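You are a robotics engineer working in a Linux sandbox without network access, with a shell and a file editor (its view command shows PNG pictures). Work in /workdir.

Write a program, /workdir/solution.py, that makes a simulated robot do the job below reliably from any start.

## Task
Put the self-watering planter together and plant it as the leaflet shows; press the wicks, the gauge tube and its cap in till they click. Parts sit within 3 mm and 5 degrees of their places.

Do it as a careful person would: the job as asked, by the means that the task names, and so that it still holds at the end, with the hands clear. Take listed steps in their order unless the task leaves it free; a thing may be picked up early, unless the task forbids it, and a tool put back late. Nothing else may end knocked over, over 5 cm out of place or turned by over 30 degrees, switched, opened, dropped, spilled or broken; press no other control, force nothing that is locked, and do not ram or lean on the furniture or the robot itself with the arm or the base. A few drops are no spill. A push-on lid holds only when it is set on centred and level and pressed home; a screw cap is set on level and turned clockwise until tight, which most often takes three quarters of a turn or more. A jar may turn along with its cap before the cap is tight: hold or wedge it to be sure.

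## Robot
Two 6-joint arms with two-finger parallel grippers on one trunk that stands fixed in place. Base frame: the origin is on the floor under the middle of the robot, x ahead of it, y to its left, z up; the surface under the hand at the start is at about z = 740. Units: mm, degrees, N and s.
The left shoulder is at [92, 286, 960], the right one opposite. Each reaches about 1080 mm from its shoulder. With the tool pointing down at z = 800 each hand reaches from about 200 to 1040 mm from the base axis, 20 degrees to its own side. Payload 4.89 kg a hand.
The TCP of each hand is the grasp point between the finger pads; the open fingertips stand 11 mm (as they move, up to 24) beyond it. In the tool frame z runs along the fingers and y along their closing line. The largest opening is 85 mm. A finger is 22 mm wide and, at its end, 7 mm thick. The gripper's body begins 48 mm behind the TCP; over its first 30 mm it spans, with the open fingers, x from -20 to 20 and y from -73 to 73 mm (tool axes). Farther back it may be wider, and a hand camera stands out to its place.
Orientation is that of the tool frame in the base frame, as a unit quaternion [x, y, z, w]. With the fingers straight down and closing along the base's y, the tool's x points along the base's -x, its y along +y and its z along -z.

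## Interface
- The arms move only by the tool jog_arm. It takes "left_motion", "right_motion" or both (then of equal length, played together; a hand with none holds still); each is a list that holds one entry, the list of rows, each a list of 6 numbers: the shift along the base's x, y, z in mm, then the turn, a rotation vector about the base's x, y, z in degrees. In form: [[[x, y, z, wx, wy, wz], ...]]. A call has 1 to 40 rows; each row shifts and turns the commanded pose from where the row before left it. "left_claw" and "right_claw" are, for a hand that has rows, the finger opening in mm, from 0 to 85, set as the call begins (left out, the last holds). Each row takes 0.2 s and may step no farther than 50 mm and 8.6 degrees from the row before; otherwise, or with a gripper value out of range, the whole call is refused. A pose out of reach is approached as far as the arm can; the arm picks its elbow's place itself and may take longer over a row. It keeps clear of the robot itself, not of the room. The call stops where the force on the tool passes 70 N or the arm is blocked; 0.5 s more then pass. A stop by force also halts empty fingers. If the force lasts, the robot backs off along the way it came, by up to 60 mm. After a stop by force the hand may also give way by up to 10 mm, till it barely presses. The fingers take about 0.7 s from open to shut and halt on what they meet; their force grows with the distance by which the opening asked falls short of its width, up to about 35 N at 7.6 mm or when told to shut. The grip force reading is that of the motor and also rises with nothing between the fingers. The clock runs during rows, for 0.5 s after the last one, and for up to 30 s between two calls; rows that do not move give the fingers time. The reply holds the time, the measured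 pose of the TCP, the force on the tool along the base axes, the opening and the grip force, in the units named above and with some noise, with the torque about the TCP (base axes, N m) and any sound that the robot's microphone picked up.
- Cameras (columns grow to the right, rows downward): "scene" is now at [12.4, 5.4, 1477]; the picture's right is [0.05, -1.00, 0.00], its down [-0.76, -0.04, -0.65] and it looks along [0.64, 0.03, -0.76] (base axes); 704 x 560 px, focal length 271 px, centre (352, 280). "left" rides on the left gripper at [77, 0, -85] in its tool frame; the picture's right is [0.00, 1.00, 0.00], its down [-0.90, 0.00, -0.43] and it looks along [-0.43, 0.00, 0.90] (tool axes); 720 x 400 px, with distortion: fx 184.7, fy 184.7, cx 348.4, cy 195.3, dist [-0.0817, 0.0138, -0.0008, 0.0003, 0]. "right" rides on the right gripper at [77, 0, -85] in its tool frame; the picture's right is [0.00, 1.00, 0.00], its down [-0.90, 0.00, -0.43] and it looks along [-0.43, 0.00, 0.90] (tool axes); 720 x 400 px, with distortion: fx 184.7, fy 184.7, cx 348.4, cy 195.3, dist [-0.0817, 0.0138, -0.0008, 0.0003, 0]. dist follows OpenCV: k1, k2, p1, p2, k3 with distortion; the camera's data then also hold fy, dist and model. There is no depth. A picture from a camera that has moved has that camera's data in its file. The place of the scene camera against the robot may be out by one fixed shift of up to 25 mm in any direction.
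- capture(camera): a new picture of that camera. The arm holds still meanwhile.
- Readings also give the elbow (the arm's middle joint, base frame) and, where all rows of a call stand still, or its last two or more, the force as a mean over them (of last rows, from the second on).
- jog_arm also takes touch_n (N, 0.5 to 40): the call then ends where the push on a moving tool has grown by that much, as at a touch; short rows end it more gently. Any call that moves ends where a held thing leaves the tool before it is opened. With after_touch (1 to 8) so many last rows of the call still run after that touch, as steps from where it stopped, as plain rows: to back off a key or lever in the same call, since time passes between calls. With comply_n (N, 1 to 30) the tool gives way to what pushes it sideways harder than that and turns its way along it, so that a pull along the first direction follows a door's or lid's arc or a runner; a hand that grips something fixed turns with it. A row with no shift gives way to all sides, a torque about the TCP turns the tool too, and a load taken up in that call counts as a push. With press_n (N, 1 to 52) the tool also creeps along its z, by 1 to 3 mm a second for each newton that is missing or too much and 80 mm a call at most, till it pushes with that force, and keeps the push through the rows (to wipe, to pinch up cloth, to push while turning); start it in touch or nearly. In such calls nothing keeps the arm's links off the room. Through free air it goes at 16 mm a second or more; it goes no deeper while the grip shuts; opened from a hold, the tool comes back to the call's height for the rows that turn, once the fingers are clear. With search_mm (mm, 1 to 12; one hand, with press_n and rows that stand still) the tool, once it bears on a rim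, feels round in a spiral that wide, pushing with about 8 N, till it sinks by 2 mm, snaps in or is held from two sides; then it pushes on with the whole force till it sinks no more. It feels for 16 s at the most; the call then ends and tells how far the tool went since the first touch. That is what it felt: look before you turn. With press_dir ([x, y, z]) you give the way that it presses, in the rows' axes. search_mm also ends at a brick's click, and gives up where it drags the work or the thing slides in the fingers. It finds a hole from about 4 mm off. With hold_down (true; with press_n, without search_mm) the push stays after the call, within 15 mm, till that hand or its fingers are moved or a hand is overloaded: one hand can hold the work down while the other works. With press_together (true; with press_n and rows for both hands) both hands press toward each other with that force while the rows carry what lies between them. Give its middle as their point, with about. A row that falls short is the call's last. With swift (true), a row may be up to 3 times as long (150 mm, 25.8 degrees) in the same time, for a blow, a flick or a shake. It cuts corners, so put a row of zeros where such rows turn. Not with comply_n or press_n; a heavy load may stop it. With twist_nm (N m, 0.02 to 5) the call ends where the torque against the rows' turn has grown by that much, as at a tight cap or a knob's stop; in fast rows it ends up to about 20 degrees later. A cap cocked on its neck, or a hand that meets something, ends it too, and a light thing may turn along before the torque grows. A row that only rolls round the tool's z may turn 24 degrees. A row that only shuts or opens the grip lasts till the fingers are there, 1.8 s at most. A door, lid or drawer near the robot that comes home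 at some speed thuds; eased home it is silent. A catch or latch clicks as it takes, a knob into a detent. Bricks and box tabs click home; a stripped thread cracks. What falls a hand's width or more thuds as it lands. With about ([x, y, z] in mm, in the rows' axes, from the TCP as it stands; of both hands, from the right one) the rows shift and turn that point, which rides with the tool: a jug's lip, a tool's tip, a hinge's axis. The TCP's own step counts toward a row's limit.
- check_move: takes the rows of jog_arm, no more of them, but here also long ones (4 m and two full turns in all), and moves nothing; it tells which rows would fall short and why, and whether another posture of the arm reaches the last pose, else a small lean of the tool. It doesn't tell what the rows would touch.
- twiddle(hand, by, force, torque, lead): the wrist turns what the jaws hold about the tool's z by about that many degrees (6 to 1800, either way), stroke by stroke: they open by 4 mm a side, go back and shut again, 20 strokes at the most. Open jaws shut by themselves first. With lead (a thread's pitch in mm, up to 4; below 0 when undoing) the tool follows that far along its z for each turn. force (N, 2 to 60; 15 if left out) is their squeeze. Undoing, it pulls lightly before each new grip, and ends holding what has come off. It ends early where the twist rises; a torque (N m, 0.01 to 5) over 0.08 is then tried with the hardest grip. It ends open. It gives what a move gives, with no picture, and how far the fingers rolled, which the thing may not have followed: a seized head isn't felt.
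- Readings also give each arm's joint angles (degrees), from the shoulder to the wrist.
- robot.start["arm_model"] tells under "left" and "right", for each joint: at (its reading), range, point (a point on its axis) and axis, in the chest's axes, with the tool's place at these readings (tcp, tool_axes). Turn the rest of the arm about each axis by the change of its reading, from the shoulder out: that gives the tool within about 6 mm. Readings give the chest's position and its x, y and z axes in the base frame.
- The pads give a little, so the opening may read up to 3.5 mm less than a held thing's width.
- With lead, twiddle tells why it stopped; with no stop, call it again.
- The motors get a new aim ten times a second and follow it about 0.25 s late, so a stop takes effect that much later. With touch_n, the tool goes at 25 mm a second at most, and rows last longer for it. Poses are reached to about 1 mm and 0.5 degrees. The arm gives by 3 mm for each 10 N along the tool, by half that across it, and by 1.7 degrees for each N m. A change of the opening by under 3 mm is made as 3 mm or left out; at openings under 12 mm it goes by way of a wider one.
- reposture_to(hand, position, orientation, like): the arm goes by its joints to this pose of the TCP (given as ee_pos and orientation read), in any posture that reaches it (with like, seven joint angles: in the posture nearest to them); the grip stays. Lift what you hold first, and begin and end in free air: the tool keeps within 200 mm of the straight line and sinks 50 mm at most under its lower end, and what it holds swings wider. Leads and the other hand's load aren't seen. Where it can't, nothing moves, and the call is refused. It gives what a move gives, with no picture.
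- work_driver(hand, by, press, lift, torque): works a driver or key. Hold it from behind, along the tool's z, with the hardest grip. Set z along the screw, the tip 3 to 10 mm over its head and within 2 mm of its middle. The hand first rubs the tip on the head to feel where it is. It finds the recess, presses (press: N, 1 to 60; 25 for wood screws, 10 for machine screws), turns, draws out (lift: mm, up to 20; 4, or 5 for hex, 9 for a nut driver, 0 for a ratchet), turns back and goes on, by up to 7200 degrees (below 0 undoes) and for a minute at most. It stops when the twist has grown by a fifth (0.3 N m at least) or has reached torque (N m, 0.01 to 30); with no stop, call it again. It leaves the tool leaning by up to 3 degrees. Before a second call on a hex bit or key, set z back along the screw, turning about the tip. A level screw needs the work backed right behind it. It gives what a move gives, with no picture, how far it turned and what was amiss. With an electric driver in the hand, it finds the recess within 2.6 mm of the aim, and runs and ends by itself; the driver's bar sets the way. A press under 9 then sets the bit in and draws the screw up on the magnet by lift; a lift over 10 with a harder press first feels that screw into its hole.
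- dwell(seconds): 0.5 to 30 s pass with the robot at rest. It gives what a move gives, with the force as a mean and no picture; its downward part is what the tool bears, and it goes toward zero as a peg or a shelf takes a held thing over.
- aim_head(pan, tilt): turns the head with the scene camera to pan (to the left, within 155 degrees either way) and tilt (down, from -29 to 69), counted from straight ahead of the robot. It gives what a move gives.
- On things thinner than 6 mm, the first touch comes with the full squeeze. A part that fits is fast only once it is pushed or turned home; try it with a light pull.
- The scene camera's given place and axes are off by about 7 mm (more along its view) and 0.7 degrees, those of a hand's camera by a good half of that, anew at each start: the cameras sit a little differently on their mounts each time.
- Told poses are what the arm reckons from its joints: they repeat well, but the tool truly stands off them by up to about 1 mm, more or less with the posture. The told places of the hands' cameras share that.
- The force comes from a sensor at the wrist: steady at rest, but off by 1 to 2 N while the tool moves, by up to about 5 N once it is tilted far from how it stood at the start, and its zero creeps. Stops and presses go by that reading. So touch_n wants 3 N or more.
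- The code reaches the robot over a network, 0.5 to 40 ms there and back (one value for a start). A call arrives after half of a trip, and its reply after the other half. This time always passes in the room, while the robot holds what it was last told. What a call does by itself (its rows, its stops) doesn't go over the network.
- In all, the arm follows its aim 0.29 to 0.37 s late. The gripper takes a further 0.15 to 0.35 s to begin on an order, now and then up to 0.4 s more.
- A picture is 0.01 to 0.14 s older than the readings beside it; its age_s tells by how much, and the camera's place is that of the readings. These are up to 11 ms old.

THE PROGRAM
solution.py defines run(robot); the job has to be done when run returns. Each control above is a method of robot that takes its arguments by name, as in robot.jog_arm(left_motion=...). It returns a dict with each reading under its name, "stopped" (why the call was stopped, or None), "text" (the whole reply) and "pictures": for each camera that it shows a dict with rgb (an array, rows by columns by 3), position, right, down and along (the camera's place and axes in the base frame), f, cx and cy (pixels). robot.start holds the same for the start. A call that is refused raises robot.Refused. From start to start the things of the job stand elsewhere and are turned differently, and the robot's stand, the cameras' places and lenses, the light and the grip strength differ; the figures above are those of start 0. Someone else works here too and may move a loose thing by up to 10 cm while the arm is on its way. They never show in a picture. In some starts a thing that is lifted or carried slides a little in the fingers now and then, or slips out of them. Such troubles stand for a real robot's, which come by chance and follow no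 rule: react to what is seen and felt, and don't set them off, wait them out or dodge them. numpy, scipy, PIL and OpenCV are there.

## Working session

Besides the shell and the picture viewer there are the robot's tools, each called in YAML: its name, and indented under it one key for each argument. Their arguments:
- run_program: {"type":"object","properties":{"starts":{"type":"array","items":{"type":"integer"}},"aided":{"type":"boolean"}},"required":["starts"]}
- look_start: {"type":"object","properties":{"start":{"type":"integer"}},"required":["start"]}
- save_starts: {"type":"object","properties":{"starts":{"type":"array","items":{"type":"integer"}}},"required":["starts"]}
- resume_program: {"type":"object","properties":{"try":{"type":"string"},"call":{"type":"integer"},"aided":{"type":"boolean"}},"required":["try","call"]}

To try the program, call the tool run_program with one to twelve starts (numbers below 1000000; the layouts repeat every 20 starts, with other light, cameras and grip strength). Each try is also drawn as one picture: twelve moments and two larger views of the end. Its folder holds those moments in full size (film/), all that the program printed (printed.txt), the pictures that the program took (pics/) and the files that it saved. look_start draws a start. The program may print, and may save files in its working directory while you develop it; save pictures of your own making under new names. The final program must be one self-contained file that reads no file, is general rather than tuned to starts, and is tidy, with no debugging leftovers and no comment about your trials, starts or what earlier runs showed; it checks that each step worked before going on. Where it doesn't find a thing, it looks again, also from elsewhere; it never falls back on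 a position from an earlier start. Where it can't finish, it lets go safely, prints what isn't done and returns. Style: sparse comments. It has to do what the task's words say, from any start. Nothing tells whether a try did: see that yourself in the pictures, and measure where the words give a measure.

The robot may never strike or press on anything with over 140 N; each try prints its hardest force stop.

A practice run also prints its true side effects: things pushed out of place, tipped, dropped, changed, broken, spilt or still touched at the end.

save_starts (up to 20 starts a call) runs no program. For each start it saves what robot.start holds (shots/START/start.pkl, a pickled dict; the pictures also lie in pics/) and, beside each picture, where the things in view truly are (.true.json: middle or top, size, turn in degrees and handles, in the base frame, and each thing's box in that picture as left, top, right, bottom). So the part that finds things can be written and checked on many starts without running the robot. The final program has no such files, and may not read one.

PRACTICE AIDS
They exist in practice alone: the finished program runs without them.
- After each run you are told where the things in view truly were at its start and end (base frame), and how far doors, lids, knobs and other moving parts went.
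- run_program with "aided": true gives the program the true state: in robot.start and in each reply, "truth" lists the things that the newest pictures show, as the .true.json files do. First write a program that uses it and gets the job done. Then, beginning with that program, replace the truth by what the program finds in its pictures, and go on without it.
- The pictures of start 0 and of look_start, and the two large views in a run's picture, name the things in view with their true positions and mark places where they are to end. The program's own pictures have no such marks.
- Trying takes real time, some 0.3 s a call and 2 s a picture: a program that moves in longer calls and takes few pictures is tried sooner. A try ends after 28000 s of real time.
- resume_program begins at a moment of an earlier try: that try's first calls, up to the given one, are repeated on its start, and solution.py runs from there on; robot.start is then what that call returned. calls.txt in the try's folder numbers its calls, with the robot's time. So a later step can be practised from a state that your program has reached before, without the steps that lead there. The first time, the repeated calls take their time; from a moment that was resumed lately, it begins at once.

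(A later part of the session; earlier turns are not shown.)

```bash
cd /workdir && wc -l src/*.py && cat src/a_head.py src/d_kinds.py src/f_arm.py
```

```text
  101 src/a_head.py
  133 src/b_view.py
  152 src/c_fit.py
  252 src/d_kinds.py
  151 src/e_scene.py
  131 src/f_arm.py
  132 src/g_plan.py
  257 src/h_worker.py
  125 src/i_job.py
 1434 total
"""Assembles and plants the self-watering planter in the order of its leaflet.

Each hand camera is calibrated on its own gripper's outline. Things are found by
matching their known shapes against several pictures, and measured again from close
by before each grasp. Units: mm, degrees, N.
"""
from contextlib import suppress
from functools import lru_cache

import cv2
import numpy as np
from scipy.optimize import linear_sum_assignment
from scipy.spatial.transform import Rotation as Rot

TABLE = 740.0
UP = np.array([0.0, 0.0, 1.0])
DOWN = Rot.from_quat([0, 1, 0, 0])
STILL = [0.0] * 6


class Trouble(Exception):
    """A step did not work."""


def unit(v):
    v = np.asarray(v, float)
    return v / (np.linalg.norm(v, axis=-1, keepdims=True) + 1e-12)


def wrap(angle):
    return (angle + 180) % 360 - 180


def spin(rotvec):
    return Rot.from_rotvec(np.asarray(rotvec, float), degrees=True).as_matrix()


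def swing(a, b):
    """The smallest turn, as a rotation vector, that takes direction a to b."""
    axis = np.cross(a, b)
    return unit(axis) * np.degrees(np.arctan2(np.linalg.norm(axis), np.dot(a, b)))


def heading(angle):
    return np.array([np.cos(np.radians(angle)), np.sin(np.radians(angle)), 0.0])


class Pose:
    def __init__(self, p=(0, 0, 0), R=np.eye(3)):
        self.p = np.array(p, float)
        self.R = np.array(R, float)

    def __call__(self, points):
        return np.asarray(points, float) @ self.R.T + self.p

    def __mul__(self, other):
        return Pose(self(other.p), self.R @ other.R)

    def inv(self):
        return Pose(-self.R.T @ self.p, self.R.T)

    def moved(self, shift):
        return Pose(self.p + shift, self.R)

    def raised(self, dz):
        return self.moved(UP * dz)

    def turned(self, rotvec):
        return Pose(self.p, spin(rotvec) @ self.R)

    def at_height(self, z):
        return self.raised(z - self.p[2])

    @property
    def z(self):
        return self.R[:, 2]

    @property
    def yaw(self):
        return np.degrees(np.arctan2(self.R[1, 0], self.R[0, 0]))

    @property
    def tilt(self):
        return np.degrees(np.arccos(np.clip(self.R[2, 2], -1, 1)))


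def flat(x, y, yaw=0.0, z=TABLE):
    return Pose([x, y, z], spin([0, 0, yaw]))


def tool_pose(p, yaw=0.0, lean=(0, 0, 0)):
    """Fingers down, the camera looking toward yaw; lean is a turn added to that."""
    return Pose(p, spin(lean) @ spin([0, 0, yaw]) @ DOWN.as_matrix())


def apart(a, b):
    return np.linalg.norm(a.p[:2] - b.p[:2])


def turn_between(a, b):
    return Rot.from_matrix(b.R @ a.R.T).as_rotvec(degrees=True)


# ---------------------------------------------------------------- the parts

(OTHER, BLUE, CREAM, GREY, MOSS, WOOD, CLAY, RED, YELLOW, BLACK, LEAF, PINK, PURPLE) = range(13)
PLANTS = ("green", "pink", "purple", "white")
STATIONS = (-138.0, -64.0, 10.0, 84.0)
GAUGE, ROW, RAIL = 150.0, 12.0, -40.0
WICK_HOLES = [(-50.0, y) for y in (-75.0, -25.0, 25.0, 75.0)]
LABEL_SLOTS = [(x, y) for x in (-40.0, 40.0) for y in (-22.0, 22.0)]


def colours(view):
    """Each pixel's colour class."""
    if "colours" not in view.layers:
        c = np.log(cv2.GaussianBlur(view.raw, (0, 0), 0.7) / view.white + 0.02)
        warm, green = c[..., 0] - c[..., 2], c[..., 1] - (c[..., 0] + c[..., 2]) / 2
        light = np.exp(c.mean(2))
        rules = [(RED, (warm > 0.92) & (green < -0.2) & (light > 0.4)),
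                 (YELLOW, (warm > 0.85) & (green > 0.15)),
                 (LEAF, green > 0.3),
                 (PINK, (green < -0.22) & (warm > 0.55)),
                 (PURPLE, green < -0.22),
                 (CLAY, (warm > 0.95) & (light > 0.35)),
                 (WOOD, (warm > 0.6) & (light > 0.35)),
                 (MOSS, (green > 0.1) & (light > 0.25)),
                 (BLUE, (warm < 0.14) & (light > 0.33)),
                 (BLACK, light < 0.5),
                 (CREAM, (warm > 0.26) & (light > 0.85)),
                 (GREY, light > 0)]
        view.layers["colours"] = np.select([r for _, r in rules], [n for n, _ in rules]).astype(np.uint8)
    return view.layers["colours"]


def patch(length, width, z, x=0.0, y=0.0):
    xs, ys = (np.linspace(-s / 2, s / 2, int(s / 3) + 1) for s in (length, width))
    return box(xs + x, ys + y, [z])


def border(length, width, z, x=0.0, y=0.0):
    corners = oblong(length, width, z, x, y)
    return trace(corners, np.roll(corners, -1, 0), 3)[0]


def slab(length, width, low, high, x=0.0, y=0.0):
    return np.vstack([oblong(length, width, z, x, y) for z in (low, high)])


def rod(radius, low, high, x=0.0, y=0.0):
    """A body for clearance: half sizes, middle, rounding of the upright edges."""
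    return np.array([radius, radius, (high - low) / 2]), np.array([x, y, (high + low) / 2]), radius


def brick(length, width, low, high, x=0.0, y=0.0):
    return np.array([length, width, high - low]) / 2, np.array([x, y, (high + low) / 2]), 0.0


class Kind:
    """edges are matched in pictures; marks (colours, points, weight) find it in a plan."""

    def __init__(self, name, edges, bodies, marks=(), yaws=(0,), stiffness=LEVEL, least=0.5):
        self.name, self.edges, self.bodies, self.marks = name, edges, bodies, marks
        self.yaws, self.stiffness, self.least = yaws, stiffness, least
        self.slope = None
        corners = np.vstack([middle + half * s for half, middle, _ in bodies for s in (-1, 1)])
        self.cloud = np.vstack([
            turned_solid((r, m[2] - h[2]), (r, m[2] + h[2]), x=m[0], y=m[1])[::2] if r
            else m + box(*np.outer(h, (-1, 1))) for h, m, r in bodies])
        self.radius = np.linalg.norm(self.cloud[:, :2], axis=1).max()
        self.height = corners[:, 2].max()


def board(name, length, width, height, x, extra=()):
    woody = (WOOD, CLAY)
    return Kind(name, [Face(oblong(length, width, height, x), WARM, 0.3, only=False), *extra],
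                [brick(length, width, 0, height, x)],
                [(woody, patch(length - 8, width - 8, height, x), 1.0),
                 (woody, border(length + 16, width + 16, height, x), -1.0),
                 ((BLUE,), border(length + 30, width + 30, 0, x), 0.4)], range(0, 360, 6), least=0.65)


HOLES = [(26.7, x) for x in STATIONS] + [(12.3, GAUGE)]
RIM = [Face(oblong(382, 116, 75), LIGHT, 0.3)]
SOCKETS = [Face(ring(r, 19, x, ROW, 20), LIGHT, 0.3, only=True)
           for r, x in [(11.6, x) for x in STATIONS] + [(17, GAUGE)]]
TROUGH = Kind(
    "trough", RIM + [Face(oblong(368.7, 102.7, 74)[::-1], LIGHT, 0.3, only=True)] + SOCKETS,
    [brick(382, 13, 0, 66, 0, s * 51.5) for s in (-1, 1)] + [brick(13, 116, 0, 66, s * 184.5) for s in (-1, 1)]
    + [brick(382, 7, 0, 75, 0, s * 54.5) for s in (-1, 1)] + [brick(7, 116, 0, 75, s * 187.5) for s in (-1, 1)]
    + [brick(382, 116, 0, 19)],
    [((CREAM,), border(374, 108, 75), 1.0), ((CREAM,), border(404, 138, 75), -0.7),
     ((BLUE,), border(420, 154, 0), 0.4)], range(0, 180, 4), least=0.7)

PLATE = np.array([p for p in patch(356, 90, 8) if all(np.hypot(p[0] - x, p[1] - ROW) > r + 3 for r, x in HOLES)])
DECK_HOLES = [Face(ring(r, 8, x, ROW)[::-1], GREEN, 0.2, only=False) for r, x in HOLES]
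DECK_SLOTS = [Face(oblong(15, 5, 25, x, RAIL)[::-1], LIGHT, 0.15, spacing=1.6) for x in STATIONS]
DECK = Kind(
    "deck", [Face(oblong(366.3, 100.4, 8), GREEN, 0.2, only=False)] + DECK_HOLES + DECK_SLOTS,
    [brick(366, 100, 0, 8), brick(346, 14, 0, 25, 0, RAIL)],
    [((MOSS,), PLATE, 1.2), ((MOSS,), np.vstack([ring(r * 0.6, 8, x, ROW) for r, x in HOLES]), -0.7),
     ((MOSS,), border(380, 114, 8), -0.5)], range(0, 360, 3), least=0.55)

RACK = board("parts rack", 96, 190, 19.3, -25)
RACK.marks += [((YELLOW,), ring(7, 33, 0, 60), 0.6)]
LABEL_RACK = board("label rack", 152, 84, 20.5, 0)
LABEL_RACK.marks += [((LEAF, PINK, PURPLE), np.vstack([patch(40, 0, 38, x, y) for x, y in LABEL_SLOTS]), 0.8)]
LABEL_RACK.yaws = range(0, 180, 6)

SHEET = np.array([[0, -210, 5], [150, -210, 265], [150, 210, 265], [0, 210, 5]], float)
LEAFLET = Kind(
    "leaflet", [Lines(SHEET, np.roll(SHEET, -1, 0), (1.0, 0.0, -0.5), 0.3, 8.0)],
    [brick(200, 422, 0, 267, 98)],
    [(shades, patch(0, width, 5 + x * 260 / 150, x + dx, y), weight / 3)
     for x in (4, 50, 100) for shades, width, dx, y, weight in (
         ((CREAM,), 400, 0, 0, 1.5), ((CREAM,), 15, 0, 228, -0.5), ((CREAM,), 15, 0, -228, -0.5))]
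    + [((CREAM,), patch(0, 400, 0, -12), -0.7)], range(-30, 31, 5), least=0.75)
LEAFLET.slope = np.array([-0.866, 0.0, 0.5])

BASKET = Kind(
    "basket", [Solid(turned_solid((21.3, 0), (29.3, 33), (29.3, 44)), (0.4, 0.0, -1.0), 0.12, (32, 45))],
    [rod(25, 0, 33), rod(29.5, 33, 44)],
    [((BLACK,), ring(26, 44), 0.6), ((BLACK,), ring(17, 10), 0.5), ((BLACK,), ring(36, 44), -0.4),
     ((LEAF, PINK, PURPLE, MOSS), ring(9, 80), -0.8), ((BLUE,), ring(42, 0), 0.3)], stiffness=ROUND, least=0.68)

BALL = Solid(turned_solid((17.5, 0), (21.4, 40), (21.4, 52)), (0.0, -0.3, -0.7), 0.2, (-1, 51))
SEEDLING = Kind(
    "seedling", [BALL], [rod(22, 0, 52), rod(23, 52, 86), rod(17, 86, 100)],
    [((BLUE,), ring(11, 12), -0.4), ((BLUE,), ring(11, 80), -0.5), ((BLACK,), ring(14, 35), 0.5),
     ((LEAF, PINK, PURPLE, MOSS), ring(11, 72), 0.7), ((BLUE,), ring(36, 0), 0.3), ((BLUE,), ring(36, 60), 0.3)],
    stiffness=ROUND, least=0.85)

WICK_SHAPE = turned_solid((5, 0), (6, 1.5), (6, 31), (3.4, 38))
LYING = Pose([-19, 0, 6], spin([0, 90, 0]))
WICK = Kind("wick", [Solid(WICK_SHAPE, ORANGE, 0.25, spacing=1.0)], [rod(6, 0, 38)], stiffness=ROUND)
LYING_WICK = Kind(
    "wick", [Solid(LYING(WICK_SHAPE), ORANGE, 0.3, spacing=1.0)], [brick(38, 12, 0, 12)],
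    [((CLAY, WOOD), patch(28, 4, 6), 1.0), ((CLAY, WOOD), border(54, 28, 6), -1.0),
     ((BLUE,), border(56, 30, 0), 0.3)], range(0, 180, 15), least=0.55)

TUBE = Kind("gauge tube", [Solid(turned_solid((11.3, 0), (11.3, 114)), LIGHT, 0.12, (-1, 25))], [rod(11.5, 0, 114)],
            stiffness=ROUND)
REDNESS = (1.0, -1.0, 0.0)
FLOAT = Kind("float", [Solid(turned_solid((5.7, 89), (5.7, 105), (3.5, 108)), REDNESS, 0.3, spacing=1.0),
                       Solid(turned_solid((2.3, 35), (2.3, 89)), REDNESS, 0.3, (42, 80))],
             [rod(7.7, 0, 108)], stiffness=ROUND)
CAP = Kind("cap", [Solid(turned_solid((15.3, 0), (15.3, 14)), (0.0, 0.8, -1.0), 0.4)], [rod(15.3, 0, 14)],
           [((YELLOW,), ring(9, 14), 1.0)], stiffness=ROUND)
LABELS = {colour: Kind("label", [Solid(slab(56, 4, 16, 44), mix, 0.2, (16.5, 45))], [brick(56, 5, 16, 44), brick(14, 4, 0, 16)])
          for colour, mix in zip(PLANTS, ((-0.7, 1.0, -0.3), (0.5, -1.0, 0.5), (0.3, -1.0, 0.7), (0.0, 0.3, 0.7)))}


class Seat:
    """Where a part goes on its base. It is let go at drop above that, which it enters at entry and
    has reached within play. A part that is in place shows the shades at the points of its badge."""

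    def __init__(self, base, y, z, entry, play, badge=None, drop=0.0, snaps=False):
        self.base, self.y, self.z, self.entry, self.play = base, y, z, entry, play
        self.badge, self.drop, self.snaps = badge, drop, snaps

    def at(self, x):
        return Pose([x, self.y, self.z + self.drop])


PAINT = {"green": (LEAF, MOSS), "pink": (PINK,), "purple": (PURPLE,), "white": (GREY, CREAM)}
SEATS = {
    WICK: Seat(TROUGH, ROW, 8, 11, 7, ((CLAY, WOOD), ring(2, 36)), snaps=True),
    DECK: Seat(TROUGH, 0, 66, 9, 2.5, ((MOSS,), PLATE)),
    TUBE: Seat(TROUGH, ROW, 8, 66, 7.5, snaps=True),
    FLOAT: Seat(TROUGH, ROW, 8, 94, 6, ((RED, PINK, CLAY), ring(3, 105)), drop=20),
    CAP: Seat(TROUGH, ROW, 111.3, 11, 6, ((YELLOW,), ring(9, 14)), snaps=True),
    BASKET: Seat(DECK, ROW, -23, 31, 9, ((BLACK,), ring(27, 44))),
    SEEDLING: Seat(DECK, ROW, -18.3, 39, 10, ((LEAF, PINK, PURPLE, GREY, CREAM), ring(6, 90))),
    **{kind: Seat(DECK, RAIL, 11, 9.5, 4.5, (PAINT[colour], patch(44, 0, 39)), drop=4.5)
       for colour, kind in LABELS.items()}}


class Thing:
    def __init__(self, kind, pose, colour="", on=None):
        self.kind, self.pose, self.colour, self.on = kind, pose, colour, on
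        self.lost = self.fitted = False

    def __str__(self):
        return f"{self.colour} {self.kind.name}".strip()

    @property
    def root(self):
        return self.on.root if self.on else self

    def distance(self, points):
        """How far each point is from the thing; below 0 inside it."""
        local = self.pose.inv()(points)
        best = np.inf
        for half, middle, rounding in self.kind.bodies:
            q = abs(local - middle) - half
            flat_q = q[..., :2] + rounding
            side = np.linalg.norm(np.maximum(flat_q, 0), axis=-1) + np.minimum(flat_q.max(-1), 0) - rounding
            outside = np.hypot(np.maximum(side, 0), np.maximum(q[..., 2], 0))
            best = np.minimum(best, outside + np.minimum(np.maximum(side, q[..., 2]), 0))
        return best if self.kind.slope is None else np.maximum(best, local @ self.kind.slope - 5)


def showing(views, points, shades):
    """The share of the points' sightings that have one of the colours."""
    hits = total = 0.0
    for view in views:
        pixels, ray = view.project(points), points - view.lens.p
        weight = view.sees(pixels) * (ray @ view.lens.z > 20) / np.sum(ray * ray, 1) ** 2
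        hits += weight @ np.isin(view.sample(colours(view), pixels, True), shades)
        total += weight.sum()
    return hits / total if total else 0.0


class Plan:
    """Colour votes of several views, on level grids over a part of the table."""

    CELL = 3.0

    def __init__(self, views, low=(200, -640), high=(1240, 700)):
        self.views = views
        self.xs, self.ys = (np.arange(a, b, self.CELL) for a, b in zip(low, high))
        self.levels = {}

    def share(self, shades, z):
        if z not in self.levels:
            grid = np.stack(np.meshgrid(self.xs, self.ys, [TABLE + z], indexing="ij"), -1)[:, :, 0]
            votes = np.zeros((13,) + grid.shape[:2], np.float32)
            votes[OTHER] = 1e-3
            rows, columns = np.indices(grid.shape[:2])
            for view in self.views:
                pixels, ray = view.project(grid), grid - view.lens.p
                weight = np.maximum(-unit(ray)[..., 2], 0) ** 4 * view.sees(pixels)
                weight *= (ray @ view.lens.z > 20) * (abs(view.plain(grid)).max(-1) < 2.5)
                votes[view.sample(colours(view), pixels, True), rows, columns] += weight
            self.levels[z] = (votes / votes.sum(0)).astype(np.float16)
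        return self.levels[z][list(shades)].sum(0, dtype=np.float32)

    def search(self, kind, low, high):
        """Likely poses of a kind of thing between two corners, the best first."""
        half = int(max(np.linalg.norm(points[:, :2], axis=1).max() for _, points, _ in kind.marks) / self.CELL) + 2
        maps = [self.share(shades, points[0, 2]) for shades, points, _ in kind.marks]
        scores = np.zeros((len(kind.yaws),) + maps[0].shape, np.float32)
        for score, yaw in zip(scores, kind.yaws):
            for share, (_, points, weight) in zip(maps, kind.marks):
                cells = (flat(0, 0, yaw)(points)[:, :2] / self.CELL).round().astype(int) + half
                kernel = np.zeros((2 * half + 1,) * 2, np.float32)
                np.add.at(kernel, tuple(cells.T), weight / len(cells))
                score += cv2.filter2D(share, -1, kernel, borderType=cv2.BORDER_CONSTANT)
        best = scores.max(0) * np.outer(*((a > l) & (a < h) for a, l, h in zip((self.xs, self.ys), low, high)))
        while best.max() > kind.least:
            i, j = np.unravel_index(best.argmax(), best.shape)
            cv2.circle(best, (int(j), int(i)), int(max(kind.radius, 16) / self.CELL), 0, -1)
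            yield flat(self.xs[i], self.ys[j], kind.yaws[scores[:, i, j].argmax()])


# ---------------------------------------------------------------- the arms

def lattice(corners, spacing=9.0):
    """Points that fill a block given by its eight corners."""
    block = corners.reshape(2, 2, 2, 3)
    for axis in range(3):
        first, last = np.moveaxis(block, axis, 0)
        count = int(np.ceil(np.linalg.norm(last - first, axis=-1).max() / spacing)) + 1
        block = np.moveaxis(np.linspace(first, last, count), 0, axis)
    return block.reshape(-1, 3)


@lru_cache(None)
def tool_balls(gap):
    """The gripper, its camera and the flange as balls (x, y, z, radius) in the tool frame."""
    parts = gripper_parts(gap) + [box((-20, 20), (-44, 44), (-100, -80))]
    points = np.vstack([lattice(part) for part in parts] + [ring(r, -82, count=16) for r in (25, 37)])
    big = [[0, 0, z, 40] for z in (-115, -140, -165, -190)] + [[42, 0, -125, 28]]
    big += [[80, y, z, 27] for y in (-10, 10) for z in (-94, -115)]
    return np.vstack([np.c_[points, np.zeros(len(points))], big])


class Posture:
    """How an arm stands for a tool pose; sign is 1 for the left arm and -1 for the right."""

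    def __init__(self, sign, tool):
        base = np.array([60.0, 420.0 * sign, 960.0])
        wrist = tool.p - 242 * tool.z
        out = max(np.hypot(*(wrist - base)[:2]), 135)
        self.heading = np.degrees(np.arctan2(*(wrist - base)[1::-1]) + sign * np.arcsin(134 / out))
        lateral = heading(self.heading + 90)
        axis = unit(np.cross(tool.z, lateral))
        bend = wrist - 100 * axis
        knuckle = bend + sign * 134 * lateral
        self.span = np.linalg.norm(knuckle - base)
        self.roll = np.degrees(np.arctan2(-axis @ tool.R[:, 1], -axis @ tool.R[:, 0]))
        self.ok = out > 230 and 240 < self.span < 810 and abs(self.roll) < 171 and abs(tool.z @ lateral) < 0.87
        forward = (knuckle - base) / self.span
        along = min((self.span ** 2 + 425 ** 2 - 392 ** 2) / (2 * self.span), 425)
        elbow = base + forward * along + np.cross(forward, lateral) * np.sqrt(425 ** 2 - along ** 2)
        links = [(wrist + 20 * tool.z, wrist - 25 * tool.z, 2, 52), (wrist, bend - 25 * axis, 4, 52),
                 (bend, knuckle + sign * 20 * lateral, 4, 52), (knuckle, elbow, 8, 48),
                 (elbow, elbow - sign * 150 * lateral, 3, 70)]
        self.balls = np.vstack([np.c_[np.linspace(a, b, n), np.full(n, r + 5.0)] for a, b, n, r in links])


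def lean_and_yaw(pose):
    lean = swing(-UP, pose.z)
    return lean, Pose(R=spin(-lean) @ pose.R @ DOWN.as_matrix().T).yaw


def glide(sign, a, b, stride, turn=7.5):
    """Poses from a to b in even steps, turning the way round that the wrist allows."""
    (lean_a, yaw_a), (lean_b, yaw_b) = lean_and_yaw(a), lean_and_yaw(b)
    first, last = Posture(sign, a), Posture(sign, b)
    expected = last.roll - first.roll + last.heading - first.heading
    swept = expected + wrap(yaw_b - yaw_a - expected)
    count = int(max(np.linalg.norm(b.p - a.p) / stride, np.hypot(swept, np.linalg.norm(lean_b - lean_a)) / turn)) + 1
    return [tool_pose(a.p + (b.p - a.p) * t, yaw_a + swept * t, lean_a + (lean_b - lean_a) * t)
            for t in np.arange(1, count + 1) / count]


class Hand:
    def __init__(self, robot, side):
        self.robot, self.side = robot, side
        self.sign = 1 if side == "left" else -1
        self.mount, self.white = LENS, 1.0
        self.load = self.hold = None
        self.clicked = False
        self.read(robot.start)
        self.claw = 85.0
        self.home = tool_pose([340, 380 if side == "left" else -330, 1090])

    def read(self, reply):
        key = self.side + "_"
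        self.pose = Pose(reply[key + "ee_pos"], Rot.from_quat(reply[key + "orientation"]).as_matrix())
        self.gap, self.squeeze = reply[key + "finger_gap"], reply[key + "gripper_force"]
        self.force = np.array(reply.get(key + "mean force", reply[key + "wrist_force"]), float)
        self.text = reply.get("text", "")
        self.clicked |= any(word in self.text for word in ("snap", "click"))

    def jog(self, poses, claw=None, still=2, **options):
        """Goes through the poses; tells whether a touch ended the move."""
        path = [self.pose, *poses]
        rows = [[float(v) for v in np.r_[b.p - a.p, turn_between(a, b)]] for a, b in zip(path, path[1:])]
        rows += [STILL] * still
        if claw is not None:
            self.claw = options[self.side + "_claw"] = float(np.clip(claw, 0, 85))
        for start in range(0, len(rows), 40):
            reply = self.robot.jog_arm(**{self.side + "_motion": [rows[start:start + 40]]}, **options)
            options.pop(self.side + "_claw", None)
            self.read(reply)
            trace_call(self, path[-1], reply, options)  #DBG
            if self.load and ("left the tool" in self.text or self.gap < self.claw + 1):
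                thing, self.load = self.load, None
                thing.pose, thing.lost = self.pose * self.hold, True
                raise Trouble(f"the {thing} slipped out of the fingers")
            if reply["stopped"] and "as was asked" in reply["stopped"]:
                return True
            if reply["stopped"] or "out of reach" in self.text:
                raise Trouble(f"the {self.side} hand stopped: {reply['stopped'] or 'out of reach'}")
        return False

    def go(self, goal, stride=20.0, **options):
        return self.jog(glide(self.sign, self.pose, goal, stride), **options)

    def lift(self, by, stride, **options):
        return self.go(self.pose.raised(by), stride, **options)

    def grip(self, claw):
        self.jog([], claw, still=4 + int(abs(claw - self.gap) / 20))

    def picture(self):
        return self.robot.capture(camera=self.side)["pictures"][self.side]

    def view(self, picture, pose):
        view = View(picture, pose * self.mount, max(self.gap - 0.4, 0), self.white)
        view.hide_gripper(pose)
        trace_view(self, picture, pose)  #DBG
        return view

    def look(self):
        return self.view(self.picture(), self.pose)

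    def balls(self, pose, gap=None, cargo=None):
        tool = tool_balls(round(self.claw if gap is None else gap))
        if cargo is not None:
            tool = np.vstack([tool, np.c_[cargo, np.zeros(len(cargo))]])
        return np.vstack([np.c_[pose(tool[:, :3]), tool[:, 3]], Posture(self.sign, pose).balls])
```

```bash
cd /workdir && cat src/g_plan.py src/h_worker.py
```

```text
# ---------------------------------------------------------------- grasps and ways

AROUND = range(0, 360, 15)
LEANING = (0, 12, -12, 22, -22, 32, -32, 42, -42)


class Grip:
    """A way to hold a thing: the pads reach down to low and cross its axis bite above their tips."""

    def __init__(self, width, low, bite, spare, claw=0.0, at=(0, 0), yaws=(0, 180), tilts=LEANING, cost=0.0):
        self.width, self.low, self.bite, self.spare = width, low, bite, spare
        self.claw, self.at, self.yaws, self.tilts, self.cost = claw, at, yaws, tilts, cost

    def tool(self, yaw=0, tilt=0):
        """The tool's pose in the thing's frame."""
        aim = flat(0, 0, yaw, 0) * tool_pose([0, 0, 0], 0, [0, -tilt, 0])
        slant = np.radians(abs(tilt))
        crossing = np.r_[self.at, self.low + self.bite * np.cos(slant) + 11 * np.sin(slant)]
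        shift = aim.R[:, 0] * np.sign(tilt) * min(abs(tilt) / 6, 6)
        return aim.moved(crossing - aim.z * (tip_reach(self.width) - self.bite) + shift * [1, 1, 0])


def spins(kind, pose):
    """The poses that are as good as the given one."""
    return [Pose(pose.p, spin([0, 0, yaw])) for yaw in AROUND] if kind.stiffness is ROUND else [pose]


class Planner:
    def __init__(self, scene, hands):
        self.scene, self.hands = scene, hands

    def other(self, hand):
        return self.hands[hand is self.hands[0]]

    def room(self, hand, pose, gap=None, skip=(), cargo=None, enough=14.0, partner=None):
        """The least clearance of an arm at a pose, or -99 if it can't get there."""
        if not Posture(hand.sign, pose).ok:
            return -99.0
        balls = hand.balls(pose, gap, cargo)
        other = self.other(hand)
        mine, theirs = balls[balls[:, 3] > 0], other.balls(partner or other.home, 85)
        mine, theirs = (np.vstack([b[b[:, 3] > 0], np.r_[p([0, 0, -35]), 70]])
                        for b, p in ((mine, pose), (theirs, partner or other.home)))
        between = np.linalg.norm(mine[:, None, :3] - theirs[:, :3], axis=2) - mine[:, 3:] - theirs[:, 3]
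        return min(self.scene.clearance(balls, skip, enough), between.min() - 10)

    def rate(self, hand, pose, gaps, skip, headroom=90):
        """Higher where there is more room round the hand; far below 0 where it would touch."""
        if not Posture(hand.sign, pose.raised(headroom)).ok:
            return -99.0
        tight = min(self.room(hand, pose, gap, skip) for gap in gaps)
        room = self.room(hand, pose.raised(9), gaps[-1], skip) if 0 < tight < 14 else tight
        return room - 10 * max(1 - tight, 0) - abs(Posture(hand.sign, pose).roll) / 90

    def placing(self, hand, thing, grip, hold, goal):
        """The best of the goal's equal poses for a thing held so, with its rating."""
        gaps, headroom = [grip.width + 7], max(SEATS[thing.kind].entry + 35, 70)
        rated = [(self.rate(hand, g * hold.inv(), gaps, [thing], headroom), g) for g in spins(thing.kind, goal)]
        return max(rated, key=lambda r: r[0])

    def grasp(self, thing, grips, goal=None, hands=None, skip=()):
        """The best rating, hand, grip, pose of the thing, and tool pose in its frame."""
        best = (-np.inf,)
        poses = spins(thing.kind, thing.pose)
        ways = [(grip.cost + abs(tilt) / 4, grip, tilt) for grip in grips for tilt in grip.tilts]
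        for cost, grip, tilt in sorted(ways, key=lambda w: w[0]):
            gaps = (grip.width, grip.width + grip.spare)
            for hand in hands or self.hands:
                bonus = min(hand.sign * thing.pose.p[1] / 200, 0) - cost
                for yaw in grip.yaws if len(poses) == 1 else (0,):
                    if best[0] < 13 + bonus:
                        tool = grip.tool(yaw, tilt)
                        score, pose = max(((self.rate(hand, p * tool, gaps, [thing, *skip]), p) for p in poses),
                                          key=lambda r: r[0])
                        if goal and score + bonus > best[0]:
                            later = self.placing(hand, thing, grip, tool.inv(), goal)[0]
                            score = min(score, later) + 0.1 * (max(score, later) - 14)
                        best = max(best, (score + bonus, hand, grip, pose, tool), key=lambda o: o[0])
        return best

    def free_spot(self, hand, thing):
        """A pose on the table with much room round it, where the held thing can be laid down."""
        grid = box(np.arange(self.scene.low[0] + 90, 800, 15), np.arange(-250, 500, 15), [TABLE])
        room = np.min([t.distance(grid + UP * z) - z / 2 for t in self.scene.things if t is not thing
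                       for z in (5, 40, 70)], 0)
        worth = np.minimum(room, 70) - abs(grid[:, 1] - 200 * hand.sign) / 60 - abs(grid[:, 0] - 550) / 30
        for spot in grid[np.argsort(-worth)][:200:4]:
            poses = [flat(*spot[:2], yaw) for yaw in AROUND]
            score, pose = max(((self.rate(hand, p * hand.hold.inv(), [hand.gap + 12], [thing]), p) for p in poses),
                              key=lambda r: r[0])
            if score > 9:
                return pose
        raise Trouble("no free spot on the table")

    def way(self, hand, goal, stride):
        """Poses that lead to the goal through free air."""
        start, load = hand.pose, hand.load
        cargo = hand.hold(load.kind.cloud) if load else None

        def room(pose):
            return self.room(hand, pose, None, [load], cargo, 25.0, self.other(hand).pose)

        def drawn_in(pose, by):
            inward = unit((np.array([60, 420 * hand.sign, 0]) - pose.p) * [1, 1, 0])
            return pose.moved(inward * by * (pose.p[0] > 600))

        first, last = room(start), room(goal)
        best = (-np.inf, None)
        top = max(start.p[2], goal.p[2])
        ways = [[]] + [[drawn_in(p, back).at_height(top + up) for p in (start, goal)]
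                       for up, back in ((0, 0), (40, 0), (80, 0), (30, 60), (70, 80), (120, 60), (60, 170), (130, 170))]
        upright = tool_pose([560, 150 * hand.sign, 1040])
        ways += [[w[0], upright, w[1]] for w in ways[1:]]
        for stops in ways:
            stops = [start] + stops + [goal]
            path = [p for a, b in zip(stops, stops[1:]) for p in glide(hand.sign, a, b, 16)]
            slack = np.inf
            for pose in path:
                wanted = min(25, *(r - 2 + np.linalg.norm(pose.p - end.p) / 8 for r, end in ((first, start), (last, goal))))
                slack = min(slack, room(pose) - wanted)
                if slack <= best[0]:
                    break
            if slack > best[0]:
                best = (slack, stops)
            if slack >= 0:
                break
        if best[0] < -15 or last < -50:
            raise Trouble(f"no free way for the {hand.side} hand")
        stops = best[1]
        return [p for a, b in zip(stops, stops[1:]) for p in glide(hand.sign, a, b, stride)]


# ---------------------------------------------------------------- looking, taking, setting down

SURVEY = [(470, 330, 1000, 0, 0), (670, 330, 1000, 0, 0), (860, 380, 1000, 0, 0), (770, 70, 1000, 0, 0),
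          (620, 100, 980, -90, 0), (560, 60, 960, 0, -25), (560, 90, 980, 90, 0), (470, 60, 980, 0, 0)]
GRIPS = {
    WICK: Grip(12, 17.5, 12, 14), TUBE: Grip(22.6, 90, 14, 16), FLOAT: Grip(11.4, 99, 5, 16),
    CAP: Grip(30.6, 3, 6, 14), BASKET: Grip(58.6, 35, 5, 14, claw=54), SEEDLING: Grip(43, 41, 6, 20, claw=39),
    DECK: Grip(20.6, 1.2, 4, 18, at=(-27, ROW), yaws=(90, -90), tilts=(0,)),
    LYING_WICK: Grip(12, 1.5, 5, 12, at=(-17, 0), tilts=(0,)),
    **{kind: Grip(4, 35, 4.5, 14) for kind in LABELS.values()}}
# For a wick that lies far out or hemmed in: end to end, or from the side and askew if need be.
FETCHES = [Grip(38, 1.2, 2, 10, yaws=(90, -90))] + [
    Grip(width, 1.2, 2, 10, at=(x, 0), yaws=(askew, askew + 180), cost=abs(askew) / 7 + abs(x) / 8)
    for askew, width in ((0, 12), (15, 22), (-15, 22), (30, 30), (-30, 30), (45, 35), (-45, 35), (75, 40), (-75, 40))
    for x in ((0, 14, -14) if abs(askew) < 20 else (0,))]


class Worker:
    def __init__(self, robot):
        self.hands = [Hand(robot, "left"), Hand(robot, "right")]
        self.scene = Scene()
        self.planner = Planner(self.scene, self.hands)

    def survey(self):
        views = []
        for attempt in range(3):
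            for hand in self.hands:
                other = self.planner.other(hand)
                other.go(other.home, 45, still=0)
                shots = []
                for x, y, z, yaw, lean in SURVEY:
                    place = [x - 35 * attempt, hand.sign * (y + 25 * attempt), z]
                    hand.go(tool_pose(place, hand.sign * yaw, [0, lean, 0]), 45, claw=85, still=3)
                    shots.append((hand.picture(), hand.pose))
                pictures = [picture for picture, _ in shots]
                hand.mount, hand.white = find_mount(pictures)[0], table_colour(pictures)
                views += [hand.view(*shot) for shot in shots]
            missing = self.scene.read(views)
            if not missing:
                return
        raise Trouble("not found: " + ", ".join(missing))

    def travel(self, hand, goal, claw=None):
        other = self.planner.other(hand)
        if other.load is None and np.linalg.norm(other.pose.p - other.home.p) > 5:
            other.jog(self.planner.way(other, other.home, 45), still=0)
        if claw is not None:
            hand.claw = claw
        hand.jog(self.planner.way(hand, goal, 30 if hand.load else 45), claw, still=3)

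    def views_of(self, place, hand):
        """Pictures of the table round a place, from three sides."""
        outward = unit((place - [60, 420 * hand.sign, 0]) * [1, 1, 0])
        yaw = np.degrees(np.arctan2(outward[1], outward[0]))
        views = []
        for ahead, aside in ((-30, 0), (40, 80), (40, -80)):
            for back in range(0, 300, 30):
                spot = place + outward * (ahead - back) + np.cross(UP, outward) * aside
                pose = tool_pose([spot[0], spot[1], TABLE + (290 if hand.load else 200)], yaw)
                if self.planner.room(hand, pose, 85, enough=25) > 20:
                    self.travel(hand, pose, None if hand.load else 85)
                    views.append(hand.look())
                    break
        return views

    def find_again(self, thing):
        """Looks for a thing that is not where it was."""
        hand = max(self.hands, key=lambda h: (h.load is not None, h.sign * thing.pose.p[1]))
        centre, views = thing.pose.p * [1, 1, 0], []
        kinds = [LYING_WICK] if thing.kind is WICK else [thing.kind] if thing.kind.marks else []
        for offset in ((0, 0, 0), (-110, 0, 0), (60, 130, 0), (60, -130, 0)):
            views += self.views_of(centre + offset, hand)
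            reach = thing.kind.radius + 210
            plan = Plan(views, centre[:2] - reach, centre[:2] + reach)
            skip = [t for t in self.scene.things if t.root is thing or t is hand.load]
            for kind in kinds if views else ():
                for pose in self.scene.sightings(kind, plan, skip):
                    if kind is not SEEDLING or foliage(views, pose, thing.colour) > 0.1:
                        if kind in (TROUGH, LYING_WICK) and abs(wrap(pose.yaw - thing.pose.yaw)) > 90:
                            pose = half_turn(pose)
                        note("found again", thing, pose.p, thing.pose.p, wrap(pose.yaw - thing.pose.yaw))  #DBG
                        thing.kind, thing.lost = kind, False
                        return self.scene.shift(thing, pose)
        raise Trouble(f"the {thing} is not to be found")

    def undisturbed(self, view, target, checked):
        """Whether the other things in a picture stand where they did; looks for those that don't."""
        gone = [t for t in self.scene.things if t.on is None and t is not target.root and t not in checked
                and t.kind is not LEAFLET and self.scene.presence(t, view) < 0.12]
        for thing in gone:
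            note("gone", thing, thing.pose.p)  #DBG
            checked.append(thing)
            with suppress(Trouble):
                self.find_again(thing)
        return not gone

    def sight(self, thing, view):
        """Corrects the pose of a thing, or of what it rests on; False if that had to be searched for."""
        root = thing.root
        firm = np.maximum(root.kind.stiffness, [3, 3, 0, 0, 0, 3 * np.radians(root.kind.radius) ** 2])
        pose, quality = fit(root.kind.edges, root.pose, [view], firm)
        note("  see", root, "q", quality, "by", pose.p - root.pose.p, wrap(pose.yaw - root.pose.yaw))  #DBG
        if quality < 0.25 or apart(pose, root.pose) > 9:
            self.find_again(root)
            return False
        self.scene.shift(root, pose)
        if thing.kind is DECK and thing.on:
            pose, quality = fit(DECK_SLOTS, thing.pose, [view], (3, 3, 1e6, 1e8, 1e8, 1e8), (2.5, 2))
            note("~ slots", quality, root.pose.inv()(pose.p))  #DBG
            if quality > 0.4 and apart(pose, root.pose) < 2.2:
                self.scene.shift(thing, pose)
        return True

    def tell_ends(self, wick):
        """Finds the tapered end of a lying wick, with the camera close over its middle."""
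        evidence, checked = 0.0, []
        for attempt in range(6):
            options = []
            for hand in self.hands:
                for yaw in range(attempt * 10, 360, 30):
                    for height in (45, 70, 100, 130):
                        tool = tool_pose(wick.pose.p + UP * height, yaw)
                        tool = tool.moved((tool.p - tool(hand.mount.p)) * [1, 1, 0])
                        if self.planner.room(hand, tool, 30, enough=16) > 15:
                            cost = height + abs(Posture(hand.sign, tool).roll) / 10 - hand.sign * wick.pose.p[1] / 10
                            options.append((cost, hand, tool))
                            break
            if not options:
                return False
            _, hand, tool = min(options, key=lambda o: o[0])
            for pose in (tool.at_height(TABLE + 145), tool):
                self.travel(hand, pose, 30)
                view = hand.look()
                if not (self.sight(wick, view) and self.undisturbed(view, wick, checked)):
                    break
            else:
                evidence += taper(wick.pose, view)
                note("  taper", evidence, tool.p[2] - TABLE)  #DBG
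                if abs(evidence) > 0.7:
                    wick.pose = wick.pose if evidence > 0 else half_turn(wick.pose)
                    return True
        return False

    def take(self, thing, goal=None, grips=None, hands=None):
        """Picks a thing up and returns the hand that holds it."""
        checked = []
        for _ in range(5):
            score, hand, grip, thing.pose, tool = self.planner.grasp(thing, grips or [GRIPS[thing.kind]], goal, hands)
            note("take", thing, thing.pose.p, hand.side, "score", score, "yaw", lean_and_yaw(thing.pose * tool))  #DBG
            if score < -30:
                raise Trouble(f"no way to take the {thing}")
            rise = thing.kind.height - grip.low + 14
            self.travel(hand, (thing.pose * tool).raised(max(rise + 10, 85)), grip.width + grip.spare)
            view = hand.look()
            if not (self.sight(thing, view) and self.undisturbed(view, thing, checked)):
                continue
            hand.go((thing.pose * tool).raised(rise), 12, still=3)
            if not self.sight(thing, hand.look()):
                continue
            if not hand.go(thing.pose * tool, 4, touch_n=7):
                hand.grip(grip.claw)
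                note("  gap", hand.gap, "force", hand.force, "off", (thing.pose * tool).inv()(hand.pose.p))  #DBG
                if (8 < hand.gap < 43) if grips else abs(hand.gap - grip.width + 1) < 4:
                    hand.load, hand.hold, thing.on = thing, hand.pose.inv() * thing.pose, None
                    hand.lift(20, 5, still=0)
                    hand.lift(65, 15)
                    return hand
                hand.grip(grip.width + grip.spare)
            hand.lift(85, 10)
        raise Trouble(f"could not take the {thing}")

    def inspect(self, hand, view):
        """Measures how the held thing sits in the fingers."""
        thing = hand.load
        rolls = 1e8 if thing.kind.stiffness is ROUND else 30
        pose, quality = fit(thing.kind.edges, hand.pose * hand.hold, [view], (1, 3, 1, 30, 0.3, rolls), (8, 5, 3, 2, 2))
        change = hand.hold.inv() * hand.pose.inv() * pose  #DBG
        note("  held", thing, "q", quality, change.p, turn_between(Pose(), change), "gap", hand.gap)  #DBG
        if quality > 0.6 and thing.kind not in (SEEDLING, TUBE):
            hand.hold = hand.pose.inv() * pose

    def bring(self, hand, base, place):
        """Carries the held thing over its place on the base, measuring both on the way down."""
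        thing, entry = hand.load, SEATS[hand.load.kind].entry
        for _ in range(4):
            score, goal = self.planner.placing(hand, thing, GRIPS[thing.kind], hand.hold, base.pose * place)
            note("bring", thing, "score", score, lean_and_yaw(goal * hand.hold.inv()))  #DBG
            place, tool = base.pose.inv() * goal, goal * hand.hold.inv()
            aside = tool.R @ [-60 if thing.kind is DECK else -30, 10, 0] * [1, 1, 0]
            hovers = [tool.raised(entry + up).moved(aside * share) for up in (75, 55, 35) for share in (1, 0)]
            cargo = hand.hold(thing.kind.cloud)
            self.travel(hand, max(hovers, key=lambda p: min(self.planner.room(hand, p, None, [thing], cargo), 8)))
            for rise in (entry + 75, entry + 30, entry + 9)[thing.kind is not DECK:]:
                view = hand.look()
                self.inspect(hand, view)
                view.hide(hand.pose(hand.hold(thing.kind.cloud)))
                if not self.sight(base, view):
                    break
                tool = (base.pose * place * hand.hold.inv()).raised(rise)
                over = glide(hand.sign, hand.pose, tool.at_height(hand.pose.p[2] - 5), 10)
                hand.jog(over + glide(hand.sign, over[-1], tool.at_height(min(tool.p[2], over[-1].p[2])), 8), still=3)
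            else:
                return base.pose * place
        raise Trouble(f"could not bring the {thing} to the {base}")

    def lower(self, hand, goal):
        """Lowers the held thing into its seat, feeling round while it catches too high.
        What has slid in the fingers is off across their closing line, the more so the longer it hangs."""
        seat, grip = SEATS[hand.load.kind], GRIPS[hand.load.kind]
        closing = (goal * hand.hold.inv()).R[:, 1]
        across, lever = np.cross(UP, closing), grip.low + grip.bite
        grid = [(1.4 * (i + j % 2 / 2), 1.2 * j) for i in range(-8, 9) for j in range(-2, 3)]
        hand.clicked, start = False, seat.entry + 6
        for x, y in sorted(grid, key=lambda g: np.hypot(g[0] / (1 + lever / 45), g[1]))[:36]:
            lean = closing * np.degrees(x * lever / (lever ** 2 + 40 ** 2))
            target = goal.moved(across * x + closing * y).turned(lean) * hand.hold.inv()
            hand.go(target.raised(start), 3, still=2)
            note("  over", (hand.pose * hand.hold).p - goal.p, turn_between(goal, hand.pose * hand.hold), hand.force)  #DBG
            touched = hand.go(target.raised(-1.5), 1.0, touch_n=4)
            height = hand.pose.p[2] - target.p[2]
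            note("  lower", touched, (hand.pose * hand.hold).p - goal.p, hand.force)  #DBG
            if height < seat.play:
                return
            start = height + 4
            hand.lift(5, 2, still=0)
        raise Trouble(f"the {hand.load} does not go in")

    def press(self, hand, floor):
        """Pushes straight down till it clicks, the tool going no lower than floor."""
        aim = hand.pose.p[2]
        while not hand.clicked and hand.force[2] < 55 and hand.pose.p[2] > floor:
            hand.lift(-2, 1.0)
            aim -= 2
        note("  press", hand.clicked, hand.pose.p[2] - floor, hand.force)  #DBG
        hand.lift(hand.pose.p[2] - aim, 2.0)
        return hand.clicked

    def push_home(self, hand, thing):
        """Presses on the top of a thing with the fingertips."""
        gap = 0 if thing.kind is WICK else 7
        _, hand, _, pose, tool = self.planner.grasp(thing, [Grip(gap, thing.kind.height, 0, 0)], hands=[hand])
        self.travel(hand, (pose * tool).raised(50), gap)
        hand.go((pose * tool).raised(12), 8, still=3)
        hand.clicked = False
        hand.go((pose * tool).raised(-3), 1.0, touch_n=4)
        note("push", (pose * tool).inv()(hand.pose.p), hand.force)  #DBG
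        clicked = self.press(hand, (pose * tool).p[2] - 4)
        hand.lift(60, 10)
        return clicked

    def release(self, hand, rise=70):
        hand.load = None
        hand.grip(hand.gap + 8)
        hand.lift(15, 4, still=0)
        hand.lift(rise - 15, 15, still=3)
```

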